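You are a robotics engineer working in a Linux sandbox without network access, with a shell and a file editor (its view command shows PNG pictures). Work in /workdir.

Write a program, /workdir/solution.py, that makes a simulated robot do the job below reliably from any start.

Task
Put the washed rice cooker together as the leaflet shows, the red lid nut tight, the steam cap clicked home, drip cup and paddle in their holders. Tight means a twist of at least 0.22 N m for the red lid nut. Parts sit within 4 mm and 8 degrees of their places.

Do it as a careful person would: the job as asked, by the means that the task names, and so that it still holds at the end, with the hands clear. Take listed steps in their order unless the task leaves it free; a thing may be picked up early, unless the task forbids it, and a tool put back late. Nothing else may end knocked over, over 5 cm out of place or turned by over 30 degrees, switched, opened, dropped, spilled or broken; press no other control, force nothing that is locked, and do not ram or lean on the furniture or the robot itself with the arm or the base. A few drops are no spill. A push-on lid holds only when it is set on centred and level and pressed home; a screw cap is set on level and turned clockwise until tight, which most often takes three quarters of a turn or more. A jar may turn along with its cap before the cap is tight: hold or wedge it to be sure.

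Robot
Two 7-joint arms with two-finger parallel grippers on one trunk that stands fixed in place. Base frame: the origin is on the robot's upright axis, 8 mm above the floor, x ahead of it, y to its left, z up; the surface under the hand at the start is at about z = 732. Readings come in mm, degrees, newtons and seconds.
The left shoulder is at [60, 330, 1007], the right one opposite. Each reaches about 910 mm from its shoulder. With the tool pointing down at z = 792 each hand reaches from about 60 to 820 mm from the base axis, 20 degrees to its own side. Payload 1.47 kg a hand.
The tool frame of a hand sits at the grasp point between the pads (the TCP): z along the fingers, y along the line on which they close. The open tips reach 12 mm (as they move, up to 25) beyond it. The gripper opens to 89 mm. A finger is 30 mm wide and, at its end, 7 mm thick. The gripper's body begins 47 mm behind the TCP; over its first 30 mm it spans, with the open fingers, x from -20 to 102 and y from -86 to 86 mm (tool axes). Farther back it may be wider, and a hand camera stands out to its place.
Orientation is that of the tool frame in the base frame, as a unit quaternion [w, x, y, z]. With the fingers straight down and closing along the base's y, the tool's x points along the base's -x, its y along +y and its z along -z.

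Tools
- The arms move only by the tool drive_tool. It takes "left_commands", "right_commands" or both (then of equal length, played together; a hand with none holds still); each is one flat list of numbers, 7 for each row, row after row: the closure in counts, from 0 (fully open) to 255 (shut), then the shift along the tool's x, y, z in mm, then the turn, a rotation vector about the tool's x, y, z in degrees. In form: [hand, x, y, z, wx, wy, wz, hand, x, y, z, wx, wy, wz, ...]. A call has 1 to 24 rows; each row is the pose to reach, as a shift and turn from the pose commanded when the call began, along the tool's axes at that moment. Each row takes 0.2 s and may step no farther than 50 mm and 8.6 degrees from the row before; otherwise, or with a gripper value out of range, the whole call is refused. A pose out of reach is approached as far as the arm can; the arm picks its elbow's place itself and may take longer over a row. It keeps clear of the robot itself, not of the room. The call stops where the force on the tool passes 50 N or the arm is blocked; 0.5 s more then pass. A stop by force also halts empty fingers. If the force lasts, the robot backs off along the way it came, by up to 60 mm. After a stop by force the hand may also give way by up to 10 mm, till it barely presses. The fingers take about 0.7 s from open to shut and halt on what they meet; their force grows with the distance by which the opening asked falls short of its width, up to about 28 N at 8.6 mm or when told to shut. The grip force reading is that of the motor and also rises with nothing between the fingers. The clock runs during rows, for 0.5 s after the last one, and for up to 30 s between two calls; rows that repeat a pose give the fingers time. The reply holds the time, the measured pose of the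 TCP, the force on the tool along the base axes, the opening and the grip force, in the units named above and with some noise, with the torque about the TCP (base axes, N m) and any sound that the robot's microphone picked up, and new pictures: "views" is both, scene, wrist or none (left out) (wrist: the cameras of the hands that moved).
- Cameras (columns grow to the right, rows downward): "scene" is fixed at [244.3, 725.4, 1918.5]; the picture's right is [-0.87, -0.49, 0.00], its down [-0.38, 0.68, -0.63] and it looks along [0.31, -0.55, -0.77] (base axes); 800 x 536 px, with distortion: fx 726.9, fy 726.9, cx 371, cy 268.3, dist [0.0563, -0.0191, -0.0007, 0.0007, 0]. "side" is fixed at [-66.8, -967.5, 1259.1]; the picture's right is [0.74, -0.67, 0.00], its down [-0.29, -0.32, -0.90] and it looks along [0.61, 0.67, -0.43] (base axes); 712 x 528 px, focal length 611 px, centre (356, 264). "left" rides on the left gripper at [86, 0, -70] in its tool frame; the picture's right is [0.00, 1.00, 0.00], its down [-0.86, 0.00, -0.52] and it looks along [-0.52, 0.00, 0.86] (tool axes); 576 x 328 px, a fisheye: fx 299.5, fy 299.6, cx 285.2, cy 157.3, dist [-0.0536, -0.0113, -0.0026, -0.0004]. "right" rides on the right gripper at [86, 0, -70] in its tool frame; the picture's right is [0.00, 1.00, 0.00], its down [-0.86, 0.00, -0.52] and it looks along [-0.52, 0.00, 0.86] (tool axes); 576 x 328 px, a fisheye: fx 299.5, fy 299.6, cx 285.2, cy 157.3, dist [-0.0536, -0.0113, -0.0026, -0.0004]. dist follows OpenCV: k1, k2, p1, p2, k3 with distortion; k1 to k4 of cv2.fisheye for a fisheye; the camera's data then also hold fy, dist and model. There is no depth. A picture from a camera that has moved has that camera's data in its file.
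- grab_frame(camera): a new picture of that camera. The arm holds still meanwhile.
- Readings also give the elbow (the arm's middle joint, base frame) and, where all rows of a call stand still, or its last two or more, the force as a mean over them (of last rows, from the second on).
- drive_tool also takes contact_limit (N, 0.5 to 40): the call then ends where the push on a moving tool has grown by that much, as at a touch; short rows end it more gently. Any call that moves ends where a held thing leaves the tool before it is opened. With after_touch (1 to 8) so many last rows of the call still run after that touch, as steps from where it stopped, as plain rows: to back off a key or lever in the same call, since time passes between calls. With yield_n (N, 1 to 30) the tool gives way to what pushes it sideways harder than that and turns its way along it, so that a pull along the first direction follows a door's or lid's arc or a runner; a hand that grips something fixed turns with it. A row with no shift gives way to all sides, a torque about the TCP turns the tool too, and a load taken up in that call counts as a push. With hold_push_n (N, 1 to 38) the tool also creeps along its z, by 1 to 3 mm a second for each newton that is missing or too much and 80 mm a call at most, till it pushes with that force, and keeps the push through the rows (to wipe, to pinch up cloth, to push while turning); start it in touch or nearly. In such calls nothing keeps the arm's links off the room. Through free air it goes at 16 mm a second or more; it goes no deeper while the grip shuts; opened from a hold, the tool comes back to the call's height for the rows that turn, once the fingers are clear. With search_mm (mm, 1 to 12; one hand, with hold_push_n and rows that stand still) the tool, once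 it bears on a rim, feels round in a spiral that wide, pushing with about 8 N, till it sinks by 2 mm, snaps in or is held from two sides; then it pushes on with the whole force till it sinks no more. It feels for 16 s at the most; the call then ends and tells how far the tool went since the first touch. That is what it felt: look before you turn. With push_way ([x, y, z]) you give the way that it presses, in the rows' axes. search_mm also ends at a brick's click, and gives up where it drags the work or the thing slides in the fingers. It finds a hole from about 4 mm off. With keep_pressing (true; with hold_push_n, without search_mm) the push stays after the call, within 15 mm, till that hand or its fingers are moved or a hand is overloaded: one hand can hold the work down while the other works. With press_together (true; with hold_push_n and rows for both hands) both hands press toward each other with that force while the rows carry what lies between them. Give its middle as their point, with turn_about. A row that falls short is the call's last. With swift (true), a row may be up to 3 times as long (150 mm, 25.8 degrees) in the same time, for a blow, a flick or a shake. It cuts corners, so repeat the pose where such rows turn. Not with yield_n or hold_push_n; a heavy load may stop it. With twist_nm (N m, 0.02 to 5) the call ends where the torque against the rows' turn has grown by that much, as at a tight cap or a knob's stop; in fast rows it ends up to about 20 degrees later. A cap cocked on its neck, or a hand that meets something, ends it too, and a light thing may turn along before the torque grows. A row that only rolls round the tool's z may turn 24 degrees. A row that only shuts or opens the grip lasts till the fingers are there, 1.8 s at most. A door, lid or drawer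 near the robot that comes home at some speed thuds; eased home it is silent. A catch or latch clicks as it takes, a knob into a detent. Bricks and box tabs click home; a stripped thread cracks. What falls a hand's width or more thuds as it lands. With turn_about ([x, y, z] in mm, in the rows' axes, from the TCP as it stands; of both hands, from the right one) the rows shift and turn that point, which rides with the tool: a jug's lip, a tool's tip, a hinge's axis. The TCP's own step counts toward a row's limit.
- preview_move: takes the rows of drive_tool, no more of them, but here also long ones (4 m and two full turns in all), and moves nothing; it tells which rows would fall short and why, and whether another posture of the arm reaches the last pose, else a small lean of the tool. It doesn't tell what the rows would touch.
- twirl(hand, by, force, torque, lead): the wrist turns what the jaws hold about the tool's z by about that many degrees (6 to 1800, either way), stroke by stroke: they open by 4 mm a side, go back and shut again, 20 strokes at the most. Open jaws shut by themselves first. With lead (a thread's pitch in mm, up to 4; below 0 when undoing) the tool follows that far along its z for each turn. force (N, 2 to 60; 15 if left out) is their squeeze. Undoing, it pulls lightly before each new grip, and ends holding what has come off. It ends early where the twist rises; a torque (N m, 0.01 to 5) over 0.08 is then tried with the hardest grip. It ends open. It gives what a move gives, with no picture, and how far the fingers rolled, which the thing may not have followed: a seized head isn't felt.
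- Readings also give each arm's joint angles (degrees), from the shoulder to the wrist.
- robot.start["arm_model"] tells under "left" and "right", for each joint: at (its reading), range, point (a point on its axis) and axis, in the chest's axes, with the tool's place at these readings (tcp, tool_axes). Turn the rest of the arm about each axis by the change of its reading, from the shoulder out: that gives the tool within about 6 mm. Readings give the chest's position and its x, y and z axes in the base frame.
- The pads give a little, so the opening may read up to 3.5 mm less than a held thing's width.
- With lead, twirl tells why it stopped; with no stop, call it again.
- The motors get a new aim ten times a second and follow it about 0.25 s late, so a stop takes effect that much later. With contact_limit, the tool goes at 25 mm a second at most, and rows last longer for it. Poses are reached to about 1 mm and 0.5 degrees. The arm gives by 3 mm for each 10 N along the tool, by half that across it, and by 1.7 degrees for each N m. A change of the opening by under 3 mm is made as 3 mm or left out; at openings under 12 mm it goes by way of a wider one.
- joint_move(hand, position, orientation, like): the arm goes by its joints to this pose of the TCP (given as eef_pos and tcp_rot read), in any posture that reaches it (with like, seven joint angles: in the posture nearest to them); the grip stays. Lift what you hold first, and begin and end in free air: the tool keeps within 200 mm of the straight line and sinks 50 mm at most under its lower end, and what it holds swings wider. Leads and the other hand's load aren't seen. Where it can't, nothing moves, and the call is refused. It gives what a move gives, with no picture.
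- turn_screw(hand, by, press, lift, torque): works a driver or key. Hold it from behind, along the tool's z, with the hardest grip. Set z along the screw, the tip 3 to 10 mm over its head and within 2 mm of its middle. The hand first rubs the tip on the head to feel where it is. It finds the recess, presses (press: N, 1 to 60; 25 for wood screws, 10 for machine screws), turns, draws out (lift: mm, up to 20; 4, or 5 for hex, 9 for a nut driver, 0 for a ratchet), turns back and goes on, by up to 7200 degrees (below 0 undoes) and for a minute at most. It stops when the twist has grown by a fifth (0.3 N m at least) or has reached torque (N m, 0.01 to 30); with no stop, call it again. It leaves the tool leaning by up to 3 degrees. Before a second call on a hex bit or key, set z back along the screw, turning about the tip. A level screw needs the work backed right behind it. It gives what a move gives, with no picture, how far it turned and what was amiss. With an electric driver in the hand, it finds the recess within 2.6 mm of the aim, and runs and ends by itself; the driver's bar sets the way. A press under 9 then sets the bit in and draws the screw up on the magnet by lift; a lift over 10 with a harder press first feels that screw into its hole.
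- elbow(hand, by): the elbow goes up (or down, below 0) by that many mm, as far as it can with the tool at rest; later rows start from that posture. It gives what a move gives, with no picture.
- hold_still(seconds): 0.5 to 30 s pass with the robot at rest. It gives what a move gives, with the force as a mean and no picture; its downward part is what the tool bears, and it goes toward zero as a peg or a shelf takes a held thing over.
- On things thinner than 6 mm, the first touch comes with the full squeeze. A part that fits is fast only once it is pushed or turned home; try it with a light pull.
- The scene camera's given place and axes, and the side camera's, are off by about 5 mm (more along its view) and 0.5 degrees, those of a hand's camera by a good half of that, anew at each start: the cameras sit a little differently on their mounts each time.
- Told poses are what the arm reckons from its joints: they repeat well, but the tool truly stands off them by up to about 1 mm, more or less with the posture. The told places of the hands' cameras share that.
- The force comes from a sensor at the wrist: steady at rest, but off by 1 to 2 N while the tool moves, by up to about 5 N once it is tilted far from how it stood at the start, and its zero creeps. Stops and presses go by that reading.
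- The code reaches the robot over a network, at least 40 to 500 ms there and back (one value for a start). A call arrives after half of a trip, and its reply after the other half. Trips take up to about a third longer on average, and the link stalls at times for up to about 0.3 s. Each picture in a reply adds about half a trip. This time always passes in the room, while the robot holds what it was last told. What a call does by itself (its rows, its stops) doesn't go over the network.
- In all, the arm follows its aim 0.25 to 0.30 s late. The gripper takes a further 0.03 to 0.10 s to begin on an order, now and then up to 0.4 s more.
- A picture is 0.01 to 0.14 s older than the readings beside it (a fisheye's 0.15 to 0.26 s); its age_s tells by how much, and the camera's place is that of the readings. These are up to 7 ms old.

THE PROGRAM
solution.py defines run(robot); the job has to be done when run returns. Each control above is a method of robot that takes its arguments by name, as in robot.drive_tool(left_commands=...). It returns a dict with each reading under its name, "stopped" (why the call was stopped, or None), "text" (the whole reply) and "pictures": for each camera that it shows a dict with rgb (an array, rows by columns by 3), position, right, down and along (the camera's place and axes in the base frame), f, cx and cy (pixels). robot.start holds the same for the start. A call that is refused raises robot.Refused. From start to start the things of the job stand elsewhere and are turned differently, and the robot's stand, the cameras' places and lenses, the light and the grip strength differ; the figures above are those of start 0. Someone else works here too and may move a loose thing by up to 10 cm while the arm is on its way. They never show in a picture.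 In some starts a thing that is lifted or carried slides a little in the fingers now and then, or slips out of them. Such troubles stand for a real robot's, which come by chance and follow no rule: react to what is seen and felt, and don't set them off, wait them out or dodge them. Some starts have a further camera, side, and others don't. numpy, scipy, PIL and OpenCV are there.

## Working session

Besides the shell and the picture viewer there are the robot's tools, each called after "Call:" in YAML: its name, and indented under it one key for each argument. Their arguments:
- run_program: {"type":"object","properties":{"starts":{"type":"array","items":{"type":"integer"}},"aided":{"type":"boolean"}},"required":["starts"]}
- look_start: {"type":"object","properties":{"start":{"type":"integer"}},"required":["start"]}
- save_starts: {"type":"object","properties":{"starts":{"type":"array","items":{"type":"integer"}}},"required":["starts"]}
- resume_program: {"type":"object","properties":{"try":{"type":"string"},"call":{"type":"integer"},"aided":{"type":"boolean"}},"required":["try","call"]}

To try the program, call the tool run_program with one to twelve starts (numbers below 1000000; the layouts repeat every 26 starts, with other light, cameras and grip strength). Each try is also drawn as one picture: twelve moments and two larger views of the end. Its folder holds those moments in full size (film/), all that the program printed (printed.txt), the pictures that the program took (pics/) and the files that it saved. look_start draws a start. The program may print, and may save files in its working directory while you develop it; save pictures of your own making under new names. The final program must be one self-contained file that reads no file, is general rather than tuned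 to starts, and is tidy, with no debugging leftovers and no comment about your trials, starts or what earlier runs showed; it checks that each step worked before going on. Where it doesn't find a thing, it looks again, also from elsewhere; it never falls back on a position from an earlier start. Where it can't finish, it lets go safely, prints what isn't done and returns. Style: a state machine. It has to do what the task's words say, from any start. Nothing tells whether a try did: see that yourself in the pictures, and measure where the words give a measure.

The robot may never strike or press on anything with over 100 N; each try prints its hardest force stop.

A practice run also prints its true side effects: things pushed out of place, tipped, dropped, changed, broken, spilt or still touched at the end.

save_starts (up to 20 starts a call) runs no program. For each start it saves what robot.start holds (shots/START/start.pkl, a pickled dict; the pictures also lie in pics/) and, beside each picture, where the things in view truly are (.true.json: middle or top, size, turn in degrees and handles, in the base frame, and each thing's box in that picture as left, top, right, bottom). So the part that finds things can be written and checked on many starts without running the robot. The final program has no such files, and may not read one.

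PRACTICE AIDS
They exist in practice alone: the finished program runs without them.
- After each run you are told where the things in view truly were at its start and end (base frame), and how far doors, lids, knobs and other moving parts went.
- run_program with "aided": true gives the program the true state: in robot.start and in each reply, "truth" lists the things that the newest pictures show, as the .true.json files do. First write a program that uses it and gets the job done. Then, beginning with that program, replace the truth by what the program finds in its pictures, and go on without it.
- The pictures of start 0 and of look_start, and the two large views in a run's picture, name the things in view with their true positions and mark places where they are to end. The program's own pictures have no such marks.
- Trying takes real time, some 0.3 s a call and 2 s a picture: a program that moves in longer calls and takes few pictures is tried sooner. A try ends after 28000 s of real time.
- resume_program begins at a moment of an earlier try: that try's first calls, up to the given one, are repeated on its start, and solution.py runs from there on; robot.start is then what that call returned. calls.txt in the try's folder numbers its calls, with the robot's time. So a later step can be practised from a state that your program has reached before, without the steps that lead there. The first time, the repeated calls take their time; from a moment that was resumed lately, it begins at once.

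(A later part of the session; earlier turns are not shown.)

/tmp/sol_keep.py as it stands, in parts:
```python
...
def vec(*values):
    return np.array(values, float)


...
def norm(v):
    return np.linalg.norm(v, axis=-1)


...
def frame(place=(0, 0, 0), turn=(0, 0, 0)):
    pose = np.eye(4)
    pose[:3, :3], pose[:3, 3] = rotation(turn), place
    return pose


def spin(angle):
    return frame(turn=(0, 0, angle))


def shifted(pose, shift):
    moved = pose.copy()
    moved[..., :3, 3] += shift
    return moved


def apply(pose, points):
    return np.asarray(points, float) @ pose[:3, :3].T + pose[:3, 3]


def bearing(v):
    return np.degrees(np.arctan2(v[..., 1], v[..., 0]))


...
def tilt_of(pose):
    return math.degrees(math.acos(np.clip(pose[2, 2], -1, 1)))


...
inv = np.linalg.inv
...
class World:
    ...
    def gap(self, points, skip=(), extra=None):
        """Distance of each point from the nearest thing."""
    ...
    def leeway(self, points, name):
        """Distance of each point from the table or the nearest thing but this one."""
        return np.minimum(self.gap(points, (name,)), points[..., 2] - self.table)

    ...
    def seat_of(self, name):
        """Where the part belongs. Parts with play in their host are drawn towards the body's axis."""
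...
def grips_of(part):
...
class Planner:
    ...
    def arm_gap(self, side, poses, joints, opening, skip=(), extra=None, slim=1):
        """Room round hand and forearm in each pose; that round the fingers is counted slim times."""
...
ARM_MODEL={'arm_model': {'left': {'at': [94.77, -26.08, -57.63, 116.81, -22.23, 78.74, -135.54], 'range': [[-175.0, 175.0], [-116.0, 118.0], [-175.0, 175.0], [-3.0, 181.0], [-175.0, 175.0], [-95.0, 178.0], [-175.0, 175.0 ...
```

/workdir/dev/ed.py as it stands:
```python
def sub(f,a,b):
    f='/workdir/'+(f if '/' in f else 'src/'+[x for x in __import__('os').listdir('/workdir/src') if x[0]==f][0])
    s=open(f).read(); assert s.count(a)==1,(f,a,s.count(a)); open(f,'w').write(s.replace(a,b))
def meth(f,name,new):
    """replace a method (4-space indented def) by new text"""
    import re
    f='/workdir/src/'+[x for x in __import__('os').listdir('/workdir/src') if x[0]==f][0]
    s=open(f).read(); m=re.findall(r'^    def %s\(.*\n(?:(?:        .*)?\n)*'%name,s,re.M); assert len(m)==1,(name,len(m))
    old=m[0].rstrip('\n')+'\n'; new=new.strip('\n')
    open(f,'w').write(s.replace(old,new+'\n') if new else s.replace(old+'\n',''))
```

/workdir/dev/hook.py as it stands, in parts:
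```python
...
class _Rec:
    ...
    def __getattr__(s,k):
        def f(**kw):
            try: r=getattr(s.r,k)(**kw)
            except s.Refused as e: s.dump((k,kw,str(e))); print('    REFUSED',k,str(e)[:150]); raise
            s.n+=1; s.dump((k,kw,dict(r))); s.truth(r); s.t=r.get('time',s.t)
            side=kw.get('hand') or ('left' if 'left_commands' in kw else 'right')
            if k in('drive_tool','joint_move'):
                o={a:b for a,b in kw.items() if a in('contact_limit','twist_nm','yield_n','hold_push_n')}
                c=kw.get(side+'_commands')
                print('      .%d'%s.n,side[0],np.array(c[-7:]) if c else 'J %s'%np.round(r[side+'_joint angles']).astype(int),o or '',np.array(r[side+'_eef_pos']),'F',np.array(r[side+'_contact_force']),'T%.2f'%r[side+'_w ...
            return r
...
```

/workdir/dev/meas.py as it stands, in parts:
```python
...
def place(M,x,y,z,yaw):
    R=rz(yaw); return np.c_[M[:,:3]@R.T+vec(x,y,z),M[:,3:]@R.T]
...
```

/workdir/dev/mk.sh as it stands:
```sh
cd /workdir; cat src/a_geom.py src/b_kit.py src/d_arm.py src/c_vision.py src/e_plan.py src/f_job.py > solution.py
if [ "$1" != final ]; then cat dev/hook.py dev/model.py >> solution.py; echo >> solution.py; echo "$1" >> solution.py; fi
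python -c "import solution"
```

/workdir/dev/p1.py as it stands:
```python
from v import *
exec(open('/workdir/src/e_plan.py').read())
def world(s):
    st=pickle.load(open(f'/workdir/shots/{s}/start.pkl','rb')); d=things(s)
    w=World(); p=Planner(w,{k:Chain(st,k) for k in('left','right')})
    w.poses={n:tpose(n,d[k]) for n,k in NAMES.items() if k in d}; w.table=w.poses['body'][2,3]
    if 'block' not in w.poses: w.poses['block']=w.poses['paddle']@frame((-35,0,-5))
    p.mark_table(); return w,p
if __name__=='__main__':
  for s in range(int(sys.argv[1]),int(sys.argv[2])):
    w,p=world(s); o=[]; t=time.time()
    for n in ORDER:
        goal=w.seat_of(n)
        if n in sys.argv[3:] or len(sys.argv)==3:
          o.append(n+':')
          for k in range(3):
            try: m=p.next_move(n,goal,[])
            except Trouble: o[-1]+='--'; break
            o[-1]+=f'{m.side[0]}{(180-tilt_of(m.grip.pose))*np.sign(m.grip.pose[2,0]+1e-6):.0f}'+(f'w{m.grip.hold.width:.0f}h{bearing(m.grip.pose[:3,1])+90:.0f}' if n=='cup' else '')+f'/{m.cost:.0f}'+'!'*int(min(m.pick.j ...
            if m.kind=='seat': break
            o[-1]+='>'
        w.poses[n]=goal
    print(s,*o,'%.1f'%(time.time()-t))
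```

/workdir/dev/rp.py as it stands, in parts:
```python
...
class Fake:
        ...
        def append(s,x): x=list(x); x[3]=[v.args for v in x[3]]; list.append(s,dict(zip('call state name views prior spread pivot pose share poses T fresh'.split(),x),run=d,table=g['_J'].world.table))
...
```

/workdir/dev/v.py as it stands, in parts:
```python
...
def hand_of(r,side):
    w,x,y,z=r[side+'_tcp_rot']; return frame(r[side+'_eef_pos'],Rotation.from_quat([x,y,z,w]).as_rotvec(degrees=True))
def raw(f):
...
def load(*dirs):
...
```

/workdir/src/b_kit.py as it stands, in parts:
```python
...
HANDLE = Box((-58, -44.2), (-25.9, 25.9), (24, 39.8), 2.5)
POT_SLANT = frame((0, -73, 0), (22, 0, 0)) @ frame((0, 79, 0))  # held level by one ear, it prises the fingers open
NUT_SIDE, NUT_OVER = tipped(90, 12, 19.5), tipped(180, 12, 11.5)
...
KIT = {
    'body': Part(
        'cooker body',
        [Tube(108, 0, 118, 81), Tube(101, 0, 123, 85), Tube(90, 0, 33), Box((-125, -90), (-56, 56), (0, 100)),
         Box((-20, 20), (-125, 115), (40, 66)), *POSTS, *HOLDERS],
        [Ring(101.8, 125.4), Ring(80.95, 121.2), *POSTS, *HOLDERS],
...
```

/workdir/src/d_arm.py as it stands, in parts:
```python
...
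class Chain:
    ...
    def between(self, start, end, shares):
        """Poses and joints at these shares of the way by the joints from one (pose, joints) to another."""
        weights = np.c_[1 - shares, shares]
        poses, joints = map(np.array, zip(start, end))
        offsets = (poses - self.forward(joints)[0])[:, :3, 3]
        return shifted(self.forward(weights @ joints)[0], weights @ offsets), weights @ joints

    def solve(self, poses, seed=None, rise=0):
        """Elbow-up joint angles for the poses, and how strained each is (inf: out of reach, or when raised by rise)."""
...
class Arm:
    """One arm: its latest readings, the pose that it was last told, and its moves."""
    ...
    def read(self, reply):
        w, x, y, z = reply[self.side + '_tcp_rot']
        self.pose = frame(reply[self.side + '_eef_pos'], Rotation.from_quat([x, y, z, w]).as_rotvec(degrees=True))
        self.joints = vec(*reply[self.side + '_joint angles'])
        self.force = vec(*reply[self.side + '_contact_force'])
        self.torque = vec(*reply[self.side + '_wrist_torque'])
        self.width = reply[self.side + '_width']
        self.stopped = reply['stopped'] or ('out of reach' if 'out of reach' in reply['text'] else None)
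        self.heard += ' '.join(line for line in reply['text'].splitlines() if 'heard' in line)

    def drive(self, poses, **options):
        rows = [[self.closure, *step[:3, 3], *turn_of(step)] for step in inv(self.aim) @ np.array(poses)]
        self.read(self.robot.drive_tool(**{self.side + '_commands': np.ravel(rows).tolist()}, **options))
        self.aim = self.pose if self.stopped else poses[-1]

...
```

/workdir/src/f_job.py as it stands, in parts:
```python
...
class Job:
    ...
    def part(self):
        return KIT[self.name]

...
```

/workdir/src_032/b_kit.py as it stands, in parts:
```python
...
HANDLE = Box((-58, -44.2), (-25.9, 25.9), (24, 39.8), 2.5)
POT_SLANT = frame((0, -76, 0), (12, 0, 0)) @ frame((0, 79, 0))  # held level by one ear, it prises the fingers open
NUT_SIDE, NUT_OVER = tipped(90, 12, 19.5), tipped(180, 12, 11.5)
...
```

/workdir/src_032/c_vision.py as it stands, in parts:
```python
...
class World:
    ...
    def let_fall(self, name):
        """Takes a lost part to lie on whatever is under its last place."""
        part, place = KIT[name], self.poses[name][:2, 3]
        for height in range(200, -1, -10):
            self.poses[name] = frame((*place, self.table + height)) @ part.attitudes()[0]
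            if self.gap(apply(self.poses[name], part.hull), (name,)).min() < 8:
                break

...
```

```bash
cd /workdir/dev; cat > p5.py <<'EOF'
from p1 import *
for s in map(int,sys.argv[1:]):
    w,p=world(s); P=KIT['pot']; print('start',s)
    for side in ('left','right'):
      c=p.chains[side]
      for g in grips_of(P):
        row=[]
        for pose,rise in((w.poses['pot'],50),(w.seat_of('pot'),127)):
          for turn in (0,180):
            h=pose@spin(turn)@g.pose; j,st=c.solve([h])
            if np.isfinite(st[0]):
                j1,s1=c.solve([h],rise=rise); j2,s2=c.solve([pose@spin(turn)@P.slant@g.pose],j,rise)
                row.append('%s%d %.1f %.1f %.1f gap %.1f near %.0f'%('pick' if rise==50 else 'put',turn,st[0],s1[0],s2[0],p.arm_gap(side,h[None],j,g.opening,extra={'pot':pose},slim=3)[0],norm(h[:3,3]-247*h[:3,2]-c.shoulder)))
        if row and row[0][1]=='i': print(side[0],'%3.0f'%((180-tilt_of(g.pose))*np.sign(g.pose[2,0]+1e-6)),' | '.join(row))
EOF
python p5.py 4 19
```

```text
start 4
l  40 pick0 1.3 1.5 inf gap 1.7 near 690 | put0 0.3 0.8 inf gap 1.7 near 652
l  50 pick0 1.8 1.8 1.2 gap 1.7 near 654 | put0 0.9 0.9 inf gap 1.7 near 619
l  60 pick0 2.5 2.5 2.4 gap -4.9 near 627 | put0 1.8 1.8 2.4 gap 1.3 near 594
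l  70 pick0 2.5 2.5 3.7 gap -10.8 near 612 | put0 2.7 2.7 2.1 gap 0.5 near 579
l  80 pick0 2.9 2.9 2.9 gap -16.5 near 607 | put0 3.3 3.3 2.4 gap -0.6 near 574
l  90 pick0 4.3 4.3 3.4 gap -43.7 near 614 | put0 3.8 3.8 3.0 gap -9.2 near 580
l  50 pick180 2.1 2.1 1.8 gap 1.7 near 685
l  60 pick180 3.5 3.5 3.1 gap 1.3 near 661
l  70 pick180 5.2 5.2 inf gap 0.5 near 646
l  80 pick180 5.2 5.2 inf gap -0.6 near 641
l  90 pick180 5.4 5.4 inf gap -9.2 near 648
r  40 pick180 2.4 inf inf gap 1.7 near 706 | put180 2.4 2.4 0.7 gap 1.7 near 445
r  50 pick180 1.6 1.7 inf gap 1.7 near 678 | put180 4.1 4.1 1.2 gap 1.7 near 406
r  60 pick180 1.9 1.9 inf gap 1.3 near 658 | put180 4.1 4.1 2.0 gap 1.3 near 378
r  70 pick180 2.4 2.4 inf gap 0.5 near 647 | put180 4.6 4.6 2.9 gap 0.5 near 361
r  80 pick180 3.0 3.0 3.4 gap -0.6 near 645
r  90 pick180 3.5 3.5 3.6 gap -9.2 near 652
start 19
l  30 pick0 2.5 inf inf gap 1.4 near 715 | put0 2.4 inf inf gap 1.4 near 715
l  40 pick0 0.8 0.9 inf gap 1.7 near 678 | put0 0.7 2.1 inf gap 1.7 near 678
l  50 pick0 1.3 1.4 2.6 gap 1.7 near 643 | put0 0.7 1.2 inf gap 1.7 near 644
l  60 pick0 2.7 2.8 1.8 gap 1.3 near 619 | put0 1.8 2.2 inf gap 1.3 near 619
l  70 pick0 3.3 3.3 2.1 gap 0.5 near 605 | put0 2.6 2.8 3.0 gap 0.5 near 603
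l  80 pick0 3.9 3.9 2.8 gap -0.6 near 601 | put0 3.4 3.4 3.0 gap -0.6 near 597
l  90 pick0 4.3 4.3 3.5 gap -9.2 near 608 | put0 3.8 3.8 3.3 gap -9.2 near 601
r  60 pick180 3.6 3.6 inf gap 1.3 near 674 | put180 4.0 4.0 1.8 gap 1.3 near 438
r  70 pick180 5.2 inf inf gap 0.5 near 659 | put180 4.3 4.3 2.7 gap 0.5 near 421
r  80 pick180 5.8 inf inf gap -1.1 near 655 | put180 4.7 4.7 3.4 gap -0.6 near 416
r  90 pick180 6.0 6.0 inf gap -11.9 near 661
```

```bash
cd /workdir/dev; cat > g2.py <<'EOF'
from v import *
import pickle,sys
for a in sys.argv[1:]:
    d,g,c=a.split(':'); f=open('/workdir/runs/%s/log.pkl'%d.replace('_','_start'),'rb'); R=[pickle.load(f) for i in range(int(c)+1)]
    k,kw,r=R[-1]; side='left' if 'left_commands' in kw else 'right'
    def pose(r):
        w,x,y,z=r[side+'_tcp_rot']; return frame(r[side+'_eef_pos'],Rotation.from_quat([x,y,z,w]).as_rotvec(degrees=True))
    G=pose(R[int(g)][2]); P=pose(R[-2][2]); rows=np.reshape(kw[side+'_commands'],(-1,7))
    pot=frame(turn=(0,0,bearing(G[:3,1])-90)); held=inv(G)@pot
    ups=np.array([(P@frame(q[1:4],q[4:])@held)[2,:2] for q in rows[::3]])
    print(a,len(rows),'rows, t %.1f'%(r['time']-R[-2][2]['time']),'slant',np.degrees(np.arcsin(ups[:,1])).round(0),'pitch',np.degrees(np.arcsin(ups[:,0])).round(0), np.round(R[-2][2][side+'_joint angles']), np.round(r[side+'_joint angles']))
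EOF
python g2.py 032_49:35:39 031_29:35:38 031_12:40:43 031_12:40:44; cat v.py | head -20
```

```text
032_49:35:39 20 rows, t 4.6 slant [-12. -12. -12. -12. -12. -12. -12.] pitch [0. 0. 0. 0. 0. 0. 0.] [ 13.  57.  -1.  36. -45.  61.  53.] [ 30.  16.   5.  92. -54.  48.  63.]
031_29:35:38 22 rows, t 5.4 slant [12. 12. 12. 12. 12. 12. 12. 12.] pitch [-0. -0. -0.  0.  0.  0. -0. -0.] [ 29.  57.  -4.  47. -35.  53.  48.] [ 11.  -1.  -5. 112. -32.  35.  30.]
031_12:40:43 14 rows, t 4.0 slant [-12. -11. -11. -11. -11.] pitch [-0.  1.  2.  3.  3.] [ 20.  48. -13.  67. -12.  28.  15.] [ 39.  29. -16.  71. -19.  50.  26.]
031_12:40:44 14 rows, t 3.9 slant [-12. -12. -12. -12. -12.] pitch [3. 3. 2. 1. 0.] [ 39.  29. -16.  71. -19.  50.  26.] [ 56.  23. -15.  52. -29.  82.  38.]
import sys,time,pickle,glob,os; sys.path.insert(0,'/workdir/dev')
exec(''.join(open('/workdir/src/'+f).read() for f in('a_geom.py','b_kit.py','d_arm.py','c_vision.py')))
from lay import things,NAMES
np.set_printoptions(precision=2,suppress=True,linewidth=200)
SHORT={v:k for k,v in NAMES.items()}
OFF={'body':(8.5,-2.5,0),'plate':(-9.5,0,0)}
def tpose(n,t): return frame((*t['centre'][:2],t['foot_top_z'][0]),(0,0,t['yaw']+90))@frame(OFF.get(n,(0,0,0)))
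def hand_of(r,side):
    w,x,y,z=r[side+'_tcp_rot']; return frame(r[side+'_eef_pos'],Rotation.from_quat([x,y,z,w]).as_rotvec(degrees=True))
def raw(f):
    r=pickle.load(open(f,'rb')); side=list(r['pictures'])[0]
    if 'hand' not in r: r['hand']=hand_of(r,side); r['width']=r[side+'_width']
    r['side']=side; r['pic']=r['pictures'][side]; r['name']=f.split('/')[-2][1:3]+'_'+f.split('start')[-1].replace('/',':')[:-4]; return r
def load(*dirs):
    R=[raw(f) for d in dirs for f in sorted(glob.glob(f'/workdir/runs/{d}/*.pkl'))]; M={}; V=[]
    for side in('left','right'):
        P=[(r['pic'],r['hand']) for r in R if r['side']==side and r['width']>88.5]
        if P: M[side],sh=camera_mount(P[::max(1,len(P)//8)])
    for r in R:
        v=View(r['pic'],r['hand'],r['width'],M[r['side']]); v.rgb=r['pic']['rgb']; v.name=r['name']; v.r=r
```

```bash
cd /workdir; cat > /tmp/x.py <<'EOF'
def run(robot):
    if 'arm_model' not in robot.start: robot.start.update(ARM_MODEL)
    side='left' if robot.start['left_width']<20 else 'right'
    arm=Arm(robot,side); arm.closure=255
    def go(goal,speed):
        j,_=arm.chain.solve([goal],arm.joints); start,end=(arm.aim,arm.joints),(goal,j[0])
        count=3+norm((goal-arm.aim)[:3,3])/speed; legs=math.ceil(count/24)
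        eased=np.sin(np.linspace(0,math.pi/2,1+math.ceil(count/legs))[1:])**2
        for leg in range(legs): arm.drive(arm.chain.between(start,end,(leg+eased)/legs)[0])
        print(speed,arm.width,end=' | ')
    a=shifted(arm.pose,vec(-40,0,70)); b=shifted(a,vec(-200,-200,60))
    go(a,4)
    for speed in (4,8,20):
        for k in range(2): go(b,speed); go(a,speed)
        print()
EOF
bash dev/mk.sh "$(cat /tmp/x.py)"
```

```text
(no output)
```

Call:
resume_program:
  try: "032_start49"
  call: 37

```text
start 49: the program ran to its end; ended at 201 s after 29 calls; force stops 0; side effects: none; picture: runs/036_start49/film.png
truly, at the start (base frame, mm): rice cooker body middle [679.0, -32.0, 818.0], turned -85.0 degrees; inner pot middle [917.0, 228.0, 800.0], turned -57.0 degrees; steaming insert middle [524.0, 192.0, 775.0], turned -96.0 degrees; grey sealing gasket middle [581.0, -308.0, 751.0], turned -91.0 degrees; steel pressure plate middle [887.0, -272.0, 770.0], turned -85.0 degrees; cream lid shell middle [706.0, -535.0, 764.0], turned -95.0 degrees; pressure weight middle [665.0, 384.0, 757.0], turned -76.0 degrees; red float pin middle [479.0, 455.0, 764.0], turned -87.0 degrees; drip cup middle [845.0, -442.0, 768.0], turned -63.0 degrees; rice paddle middle [554.0, 434.0, 831.0], turned -87.0 degrees; red lid nut middle [657.0, 278.0, 756.0], turned -69.0 degrees; black steam cap middle [486.0, 411.0, 766.0], turned -87.0 degrees; draining block middle [520.0, 432.0, 765.0], turned -87.0 degrees
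truly, at the end (base frame, mm): rice cooker body middle [679.0, -32.0, 818.0], turned -85.0 degrees; inner pot middle [693.0, 252.0, 800.0], turned 58.0 degrees; steaming insert middle [524.0, 192.0, 775.0], turned -95.0 degrees; grey sealing gasket middle [581.0, -308.0, 751.0], turned -91.0 degrees; steel pressure plate middle [887.0, -272.0, 770.0], turned -85.0 degrees; cream lid shell middle [706.0, -535.0, 764.0], turned -95.0 degrees; pressure weight middle [665.0, 384.0, 757.0], turned -76.0 degrees; red float pin middle [479.0, 455.0, 764.0], turned -87.0 degrees; drip cup middle [845.0, -442.0, 768.0], turned -63.0 degrees; rice paddle middle [554.0, 434.0, 831.0], turned -87.0 degrees; red lid nut middle [507.0, 282.0, 764.0], turned -129.0 degrees; black steam cap middle [486.0, 411.0, 766.0], turned -87.0 degrees; draining block middle [520.0, 432.0, 765.0], turned -87.0 degrees
4 13.3 | 4 14.3 | 4 0.0 | 4 0.0 | 4 0.0 | 
8 0.0 | 8 0.0 | 8 0.0 | 8 0.0 | 
20 0.0 | 20 0.0 | 20 0.0 | 20 0.0 |
```

Call:
resume_program:
  try: "031_start29"
  call: 37

```text
start 29: the program ran to its end; ended at 197 s after 29 calls; force stops 0; side effects: none; picture: runs/037_start29/film.png
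truly, at the start (base frame, mm): rice cooker body middle [674.0, -238.0, 817.0], turned -98.0 degrees; inner pot middle [835.0, 19.0, 799.0], turned -99.0 degrees; steaming insert middle [614.0, 25.0, 774.0], turned -106.0 degrees; grey sealing gasket middle [469.0, -468.0, 750.0], turned -101.0 degrees; steel pressure plate middle [776.0, -526.0, 769.0], turned -99.0 degrees; cream lid shell middle [514.0, -705.0, 763.0], turned -100.0 degrees; pressure weight middle [693.0, 123.0, 756.0], turned -71.0 degrees; red float pin middle [602.0, 288.0, 763.0], turned -95.0 degrees; drip cup middle [690.0, -666.0, 767.0], turned -73.0 degrees; rice paddle middle [674.0, 257.0, 830.0], turned -95.0 degrees; red lid nut middle [539.0, 179.0, 755.0], turned -109.0 degrees; black steam cap middle [604.0, 243.0, 766.0], turned -95.0 degrees; draining block middle [640.0, 260.0, 764.0], turned -95.0 degrees
truly, at the end (base frame, mm): rice cooker body middle [674.0, -238.0, 817.0], turned -98.0 degrees; inner pot middle [816.0, -96.0, 825.0], turned -106.0 degrees; steaming insert middle [614.0, 25.0, 774.0], turned -106.0 degrees; grey sealing gasket middle [469.0, -468.0, 750.0], turned -101.0 degrees; steel pressure plate middle [776.0, -526.0, 769.0], turned -99.0 degrees; cream lid shell middle [514.0, -705.0, 763.0], turned -100.0 degrees; pressure weight middle [693.0, 123.0, 756.0], turned -71.0 degrees; red float pin middle [602.0, 288.0, 763.0], turned -95.0 degrees; drip cup middle [690.0, -666.0, 767.0], turned -73.0 degrees; rice paddle middle [674.0, 257.0, 830.0], turned -95.0 degrees; red lid nut middle [539.0, 179.0, 755.0], turned -109.0 degrees; black steam cap middle [604.0, 243.0, 766.0], turned -95.0 degrees; draining block middle [640.0, 260.0, 764.0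], turned -95.0 degrees
4 13.2 | 4 14.5 | 4 0.0 | 4 0.0 | 4 0.0 | 
8 0.0 | 8 0.0 | 8 0.0 | 8 0.0 | 
20 0.0 | 20 0.0 | 20 0.0 | 20 0.0 |
```

Call:
resume_program:
  try: "031_start12"
  call: 42

```text
start 12: the program ran to its end; ended at 229 s after 29 calls; force stops 0; side effects: rc pot is still touched; picture: runs/038_start12/film.png
truly, at the start (base frame, mm): rice cooker body middle [669.0, -167.0, 819.0], turned -90.0 degrees; inner pot middle [856.0, 116.0, 801.0], turned -95.0 degrees; steaming insert middle [630.0, 66.0, 776.0], turned -85.0 degrees; grey sealing gasket middle [589.0, -412.0, 752.0], turned -90.0 degrees; steel pressure plate middle [798.0, -426.0, 771.0], turned -89.0 degrees; cream lid shell middle [660.0, -626.0, 765.0], turned -89.0 degrees; pressure weight middle [489.0, 117.0, 758.0], turned -98.0 degrees; red float pin middle [487.0, 338.0, 765.0], turned -80.0 degrees; drip cup middle [795.0, -605.0, 769.0], turned -115.0 degrees; rice paddle middle [564.0, 326.0, 832.0], turned -80.0 degrees; red lid nut middle [630.0, 211.0, 756.0], turned -76.0 degrees; black steam cap middle [501.0, 295.0, 767.0], turned -80.0 degrees
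truly, at the end (base frame, mm): rice cooker body middle [669.0, -167.0, 819.0], turned -90.0 degrees; inner pot middle [817.0, 109.0, 933.0], turned -94.0 degrees; steaming insert middle [630.0, 66.0, 776.0], turned -85.0 degrees; grey sealing gasket middle [589.0, -412.0, 752.0], turned -90.0 degrees; steel pressure plate middle [798.0, -426.0, 771.0], turned -89.0 degrees; cream lid shell middle [660.0, -626.0, 765.0], turned -89.0 degrees; pressure weight middle [489.0, 117.0, 758.0], turned -98.0 degrees; red float pin middle [487.0, 338.0, 765.0], turned -80.0 degrees; drip cup middle [795.0, -605.0, 769.0], turned -115.0 degrees; rice paddle middle [564.0, 326.0, 832.0], turned -80.0 degrees; red lid nut middle [630.0, 211.0, 756.0], turned -76.0 degrees; black steam cap middle [501.0, 295.0, 767.0], turned -80.0 degrees; draining block middle [531.0, 321.0, 766.0], turned -80.0 degrees
4 13.2 | 4 13.2 | 4 13.2 | 4 13.5 | 4 13.5 | 
8 13.5 | 8 13.5 | 8 13.5 | 8 13.5 | 
20 13.5 | 20 13.5 | 20 13.5 | 20 13.5 |
```

```bash
cd /workdir/dev; cat > /tmp/e.py <<'EOF'
from ed import *
sub('b',"POT_SLANT = frame((0, -73, 0), (22, 0, 0))","POT_SLANT = frame((0, -76, 0), (12, 0, 0))")
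sub('c','''        """Takes a lost part to lie on whatever is under its last place."""
''','''        """Takes a lost part to be over whatever is under its last place, as high as it could stick up."""
''')
sub('c',"for height in range(200, -1, -10):","for height in range(250, 0, -10):")
sub('c',"if self.gap(apply(self.poses[name], part.hull), (name,)).min() < 8:","if self.leeway(apply(self.poses[name], part.hull), name).min() < part.radius / 2:")
EOF
PYTHONPATH=. python /tmp/e.py; cd ..; for f in runs/0{20,21,22,30,31,32}*/printed.txt; do awk -v f=$f '/^== /{s=$2" "$3} /INJECT/{inj=1} /^ *\.[0-9]+ .*left the tool/{sub(/.*\] +(\{.*\} )?\[/,"[",prev); split(f,a,"/"); match($0,/\] +(\{[^}]*\} )?\[[^]]*\] F/); print a[2], s, substr($0,RSTART+1,RLENGTH-2), inj; inj=0} {prev=$0}' $f; done | sed 's/  */ /g'
```

```text
020_start19 carry ['paddle'] [672.2 65.9 915.3] 
022_start0 carry ['gasket'] [ 582.5 -363. 948.7] 
022_start12 carry ['pot'] [ 672.5 -68.7 1051.3] 
022_start3 carry ['gasket'] [ 490.1 -391.9 806.3] 
022_start4 carry ['cap'] [719.9 -57.5 952.4] 
022_start8 carry ['plate'] [ 778.4 -466. 904. ] 
022_start8 carry ['plate'] [ 780.3 -464.9 917.6] 0
030_start39 carry ['cup'] [519.7 156.2 919.8] 
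030_start39 grasp ['cup'] [528.3 163.7 818.2] 0
030_start40 align ['pot'] [ 652.1 66.9 1013.9] 
030_start40 carry ['weight'] [738.8 240.5 880.1] 0
030_start40 carry ['paddle'] [612.3 225.8 924.8] 0
030_start40 grasp ['paddle'] [725.9 183.8 819.5] 0
030_start41 grasp ['nut'] [534.1 311. 804. ] 
030_start41 carry ['pin'] [666.4 164.3 988.1] 0
030_start41 grasp ['pin'] [682.4 315.1 795.3] 0
030_start41 carry ['paddle'] [ 750.3 204. 1107.8] 0
030_start41 grasp ['paddle'] [803.6 288.4 767.8] 0
030_start41 carry ['paddle'] [791.4 303.1 868.9] 0
030_start45 carry ['nut'] [635.2 73.7 892.1] 
030_start45 carry ['paddle'] [ 583. 0.5 1013.1] 0
030_start46 carry ['weight'] [714.8 215.3 836.2] 
030_start46 grasp ['weight'] [559.4 186.3 818.2] 0
031_start29 lower ['pot'] [ 663.3 -315. 1043.6] 
031_start40 grasp ['pot'] [860.4 241.5 953.4] 
031_start40 align ['pot'] [ 653.7 35.1 1068.1] 0
032_start49 align ['pot'] [ 673.6 47.3 1064.4] 
032_start49 grasp ['weight'] [662.8 381.7 825.8] 0
032_start59 grasp ['weight'] [684. 184.6 828.5] 
032_start60 grasp ['gasket'] [ 578. -342.8 820.5] 
```

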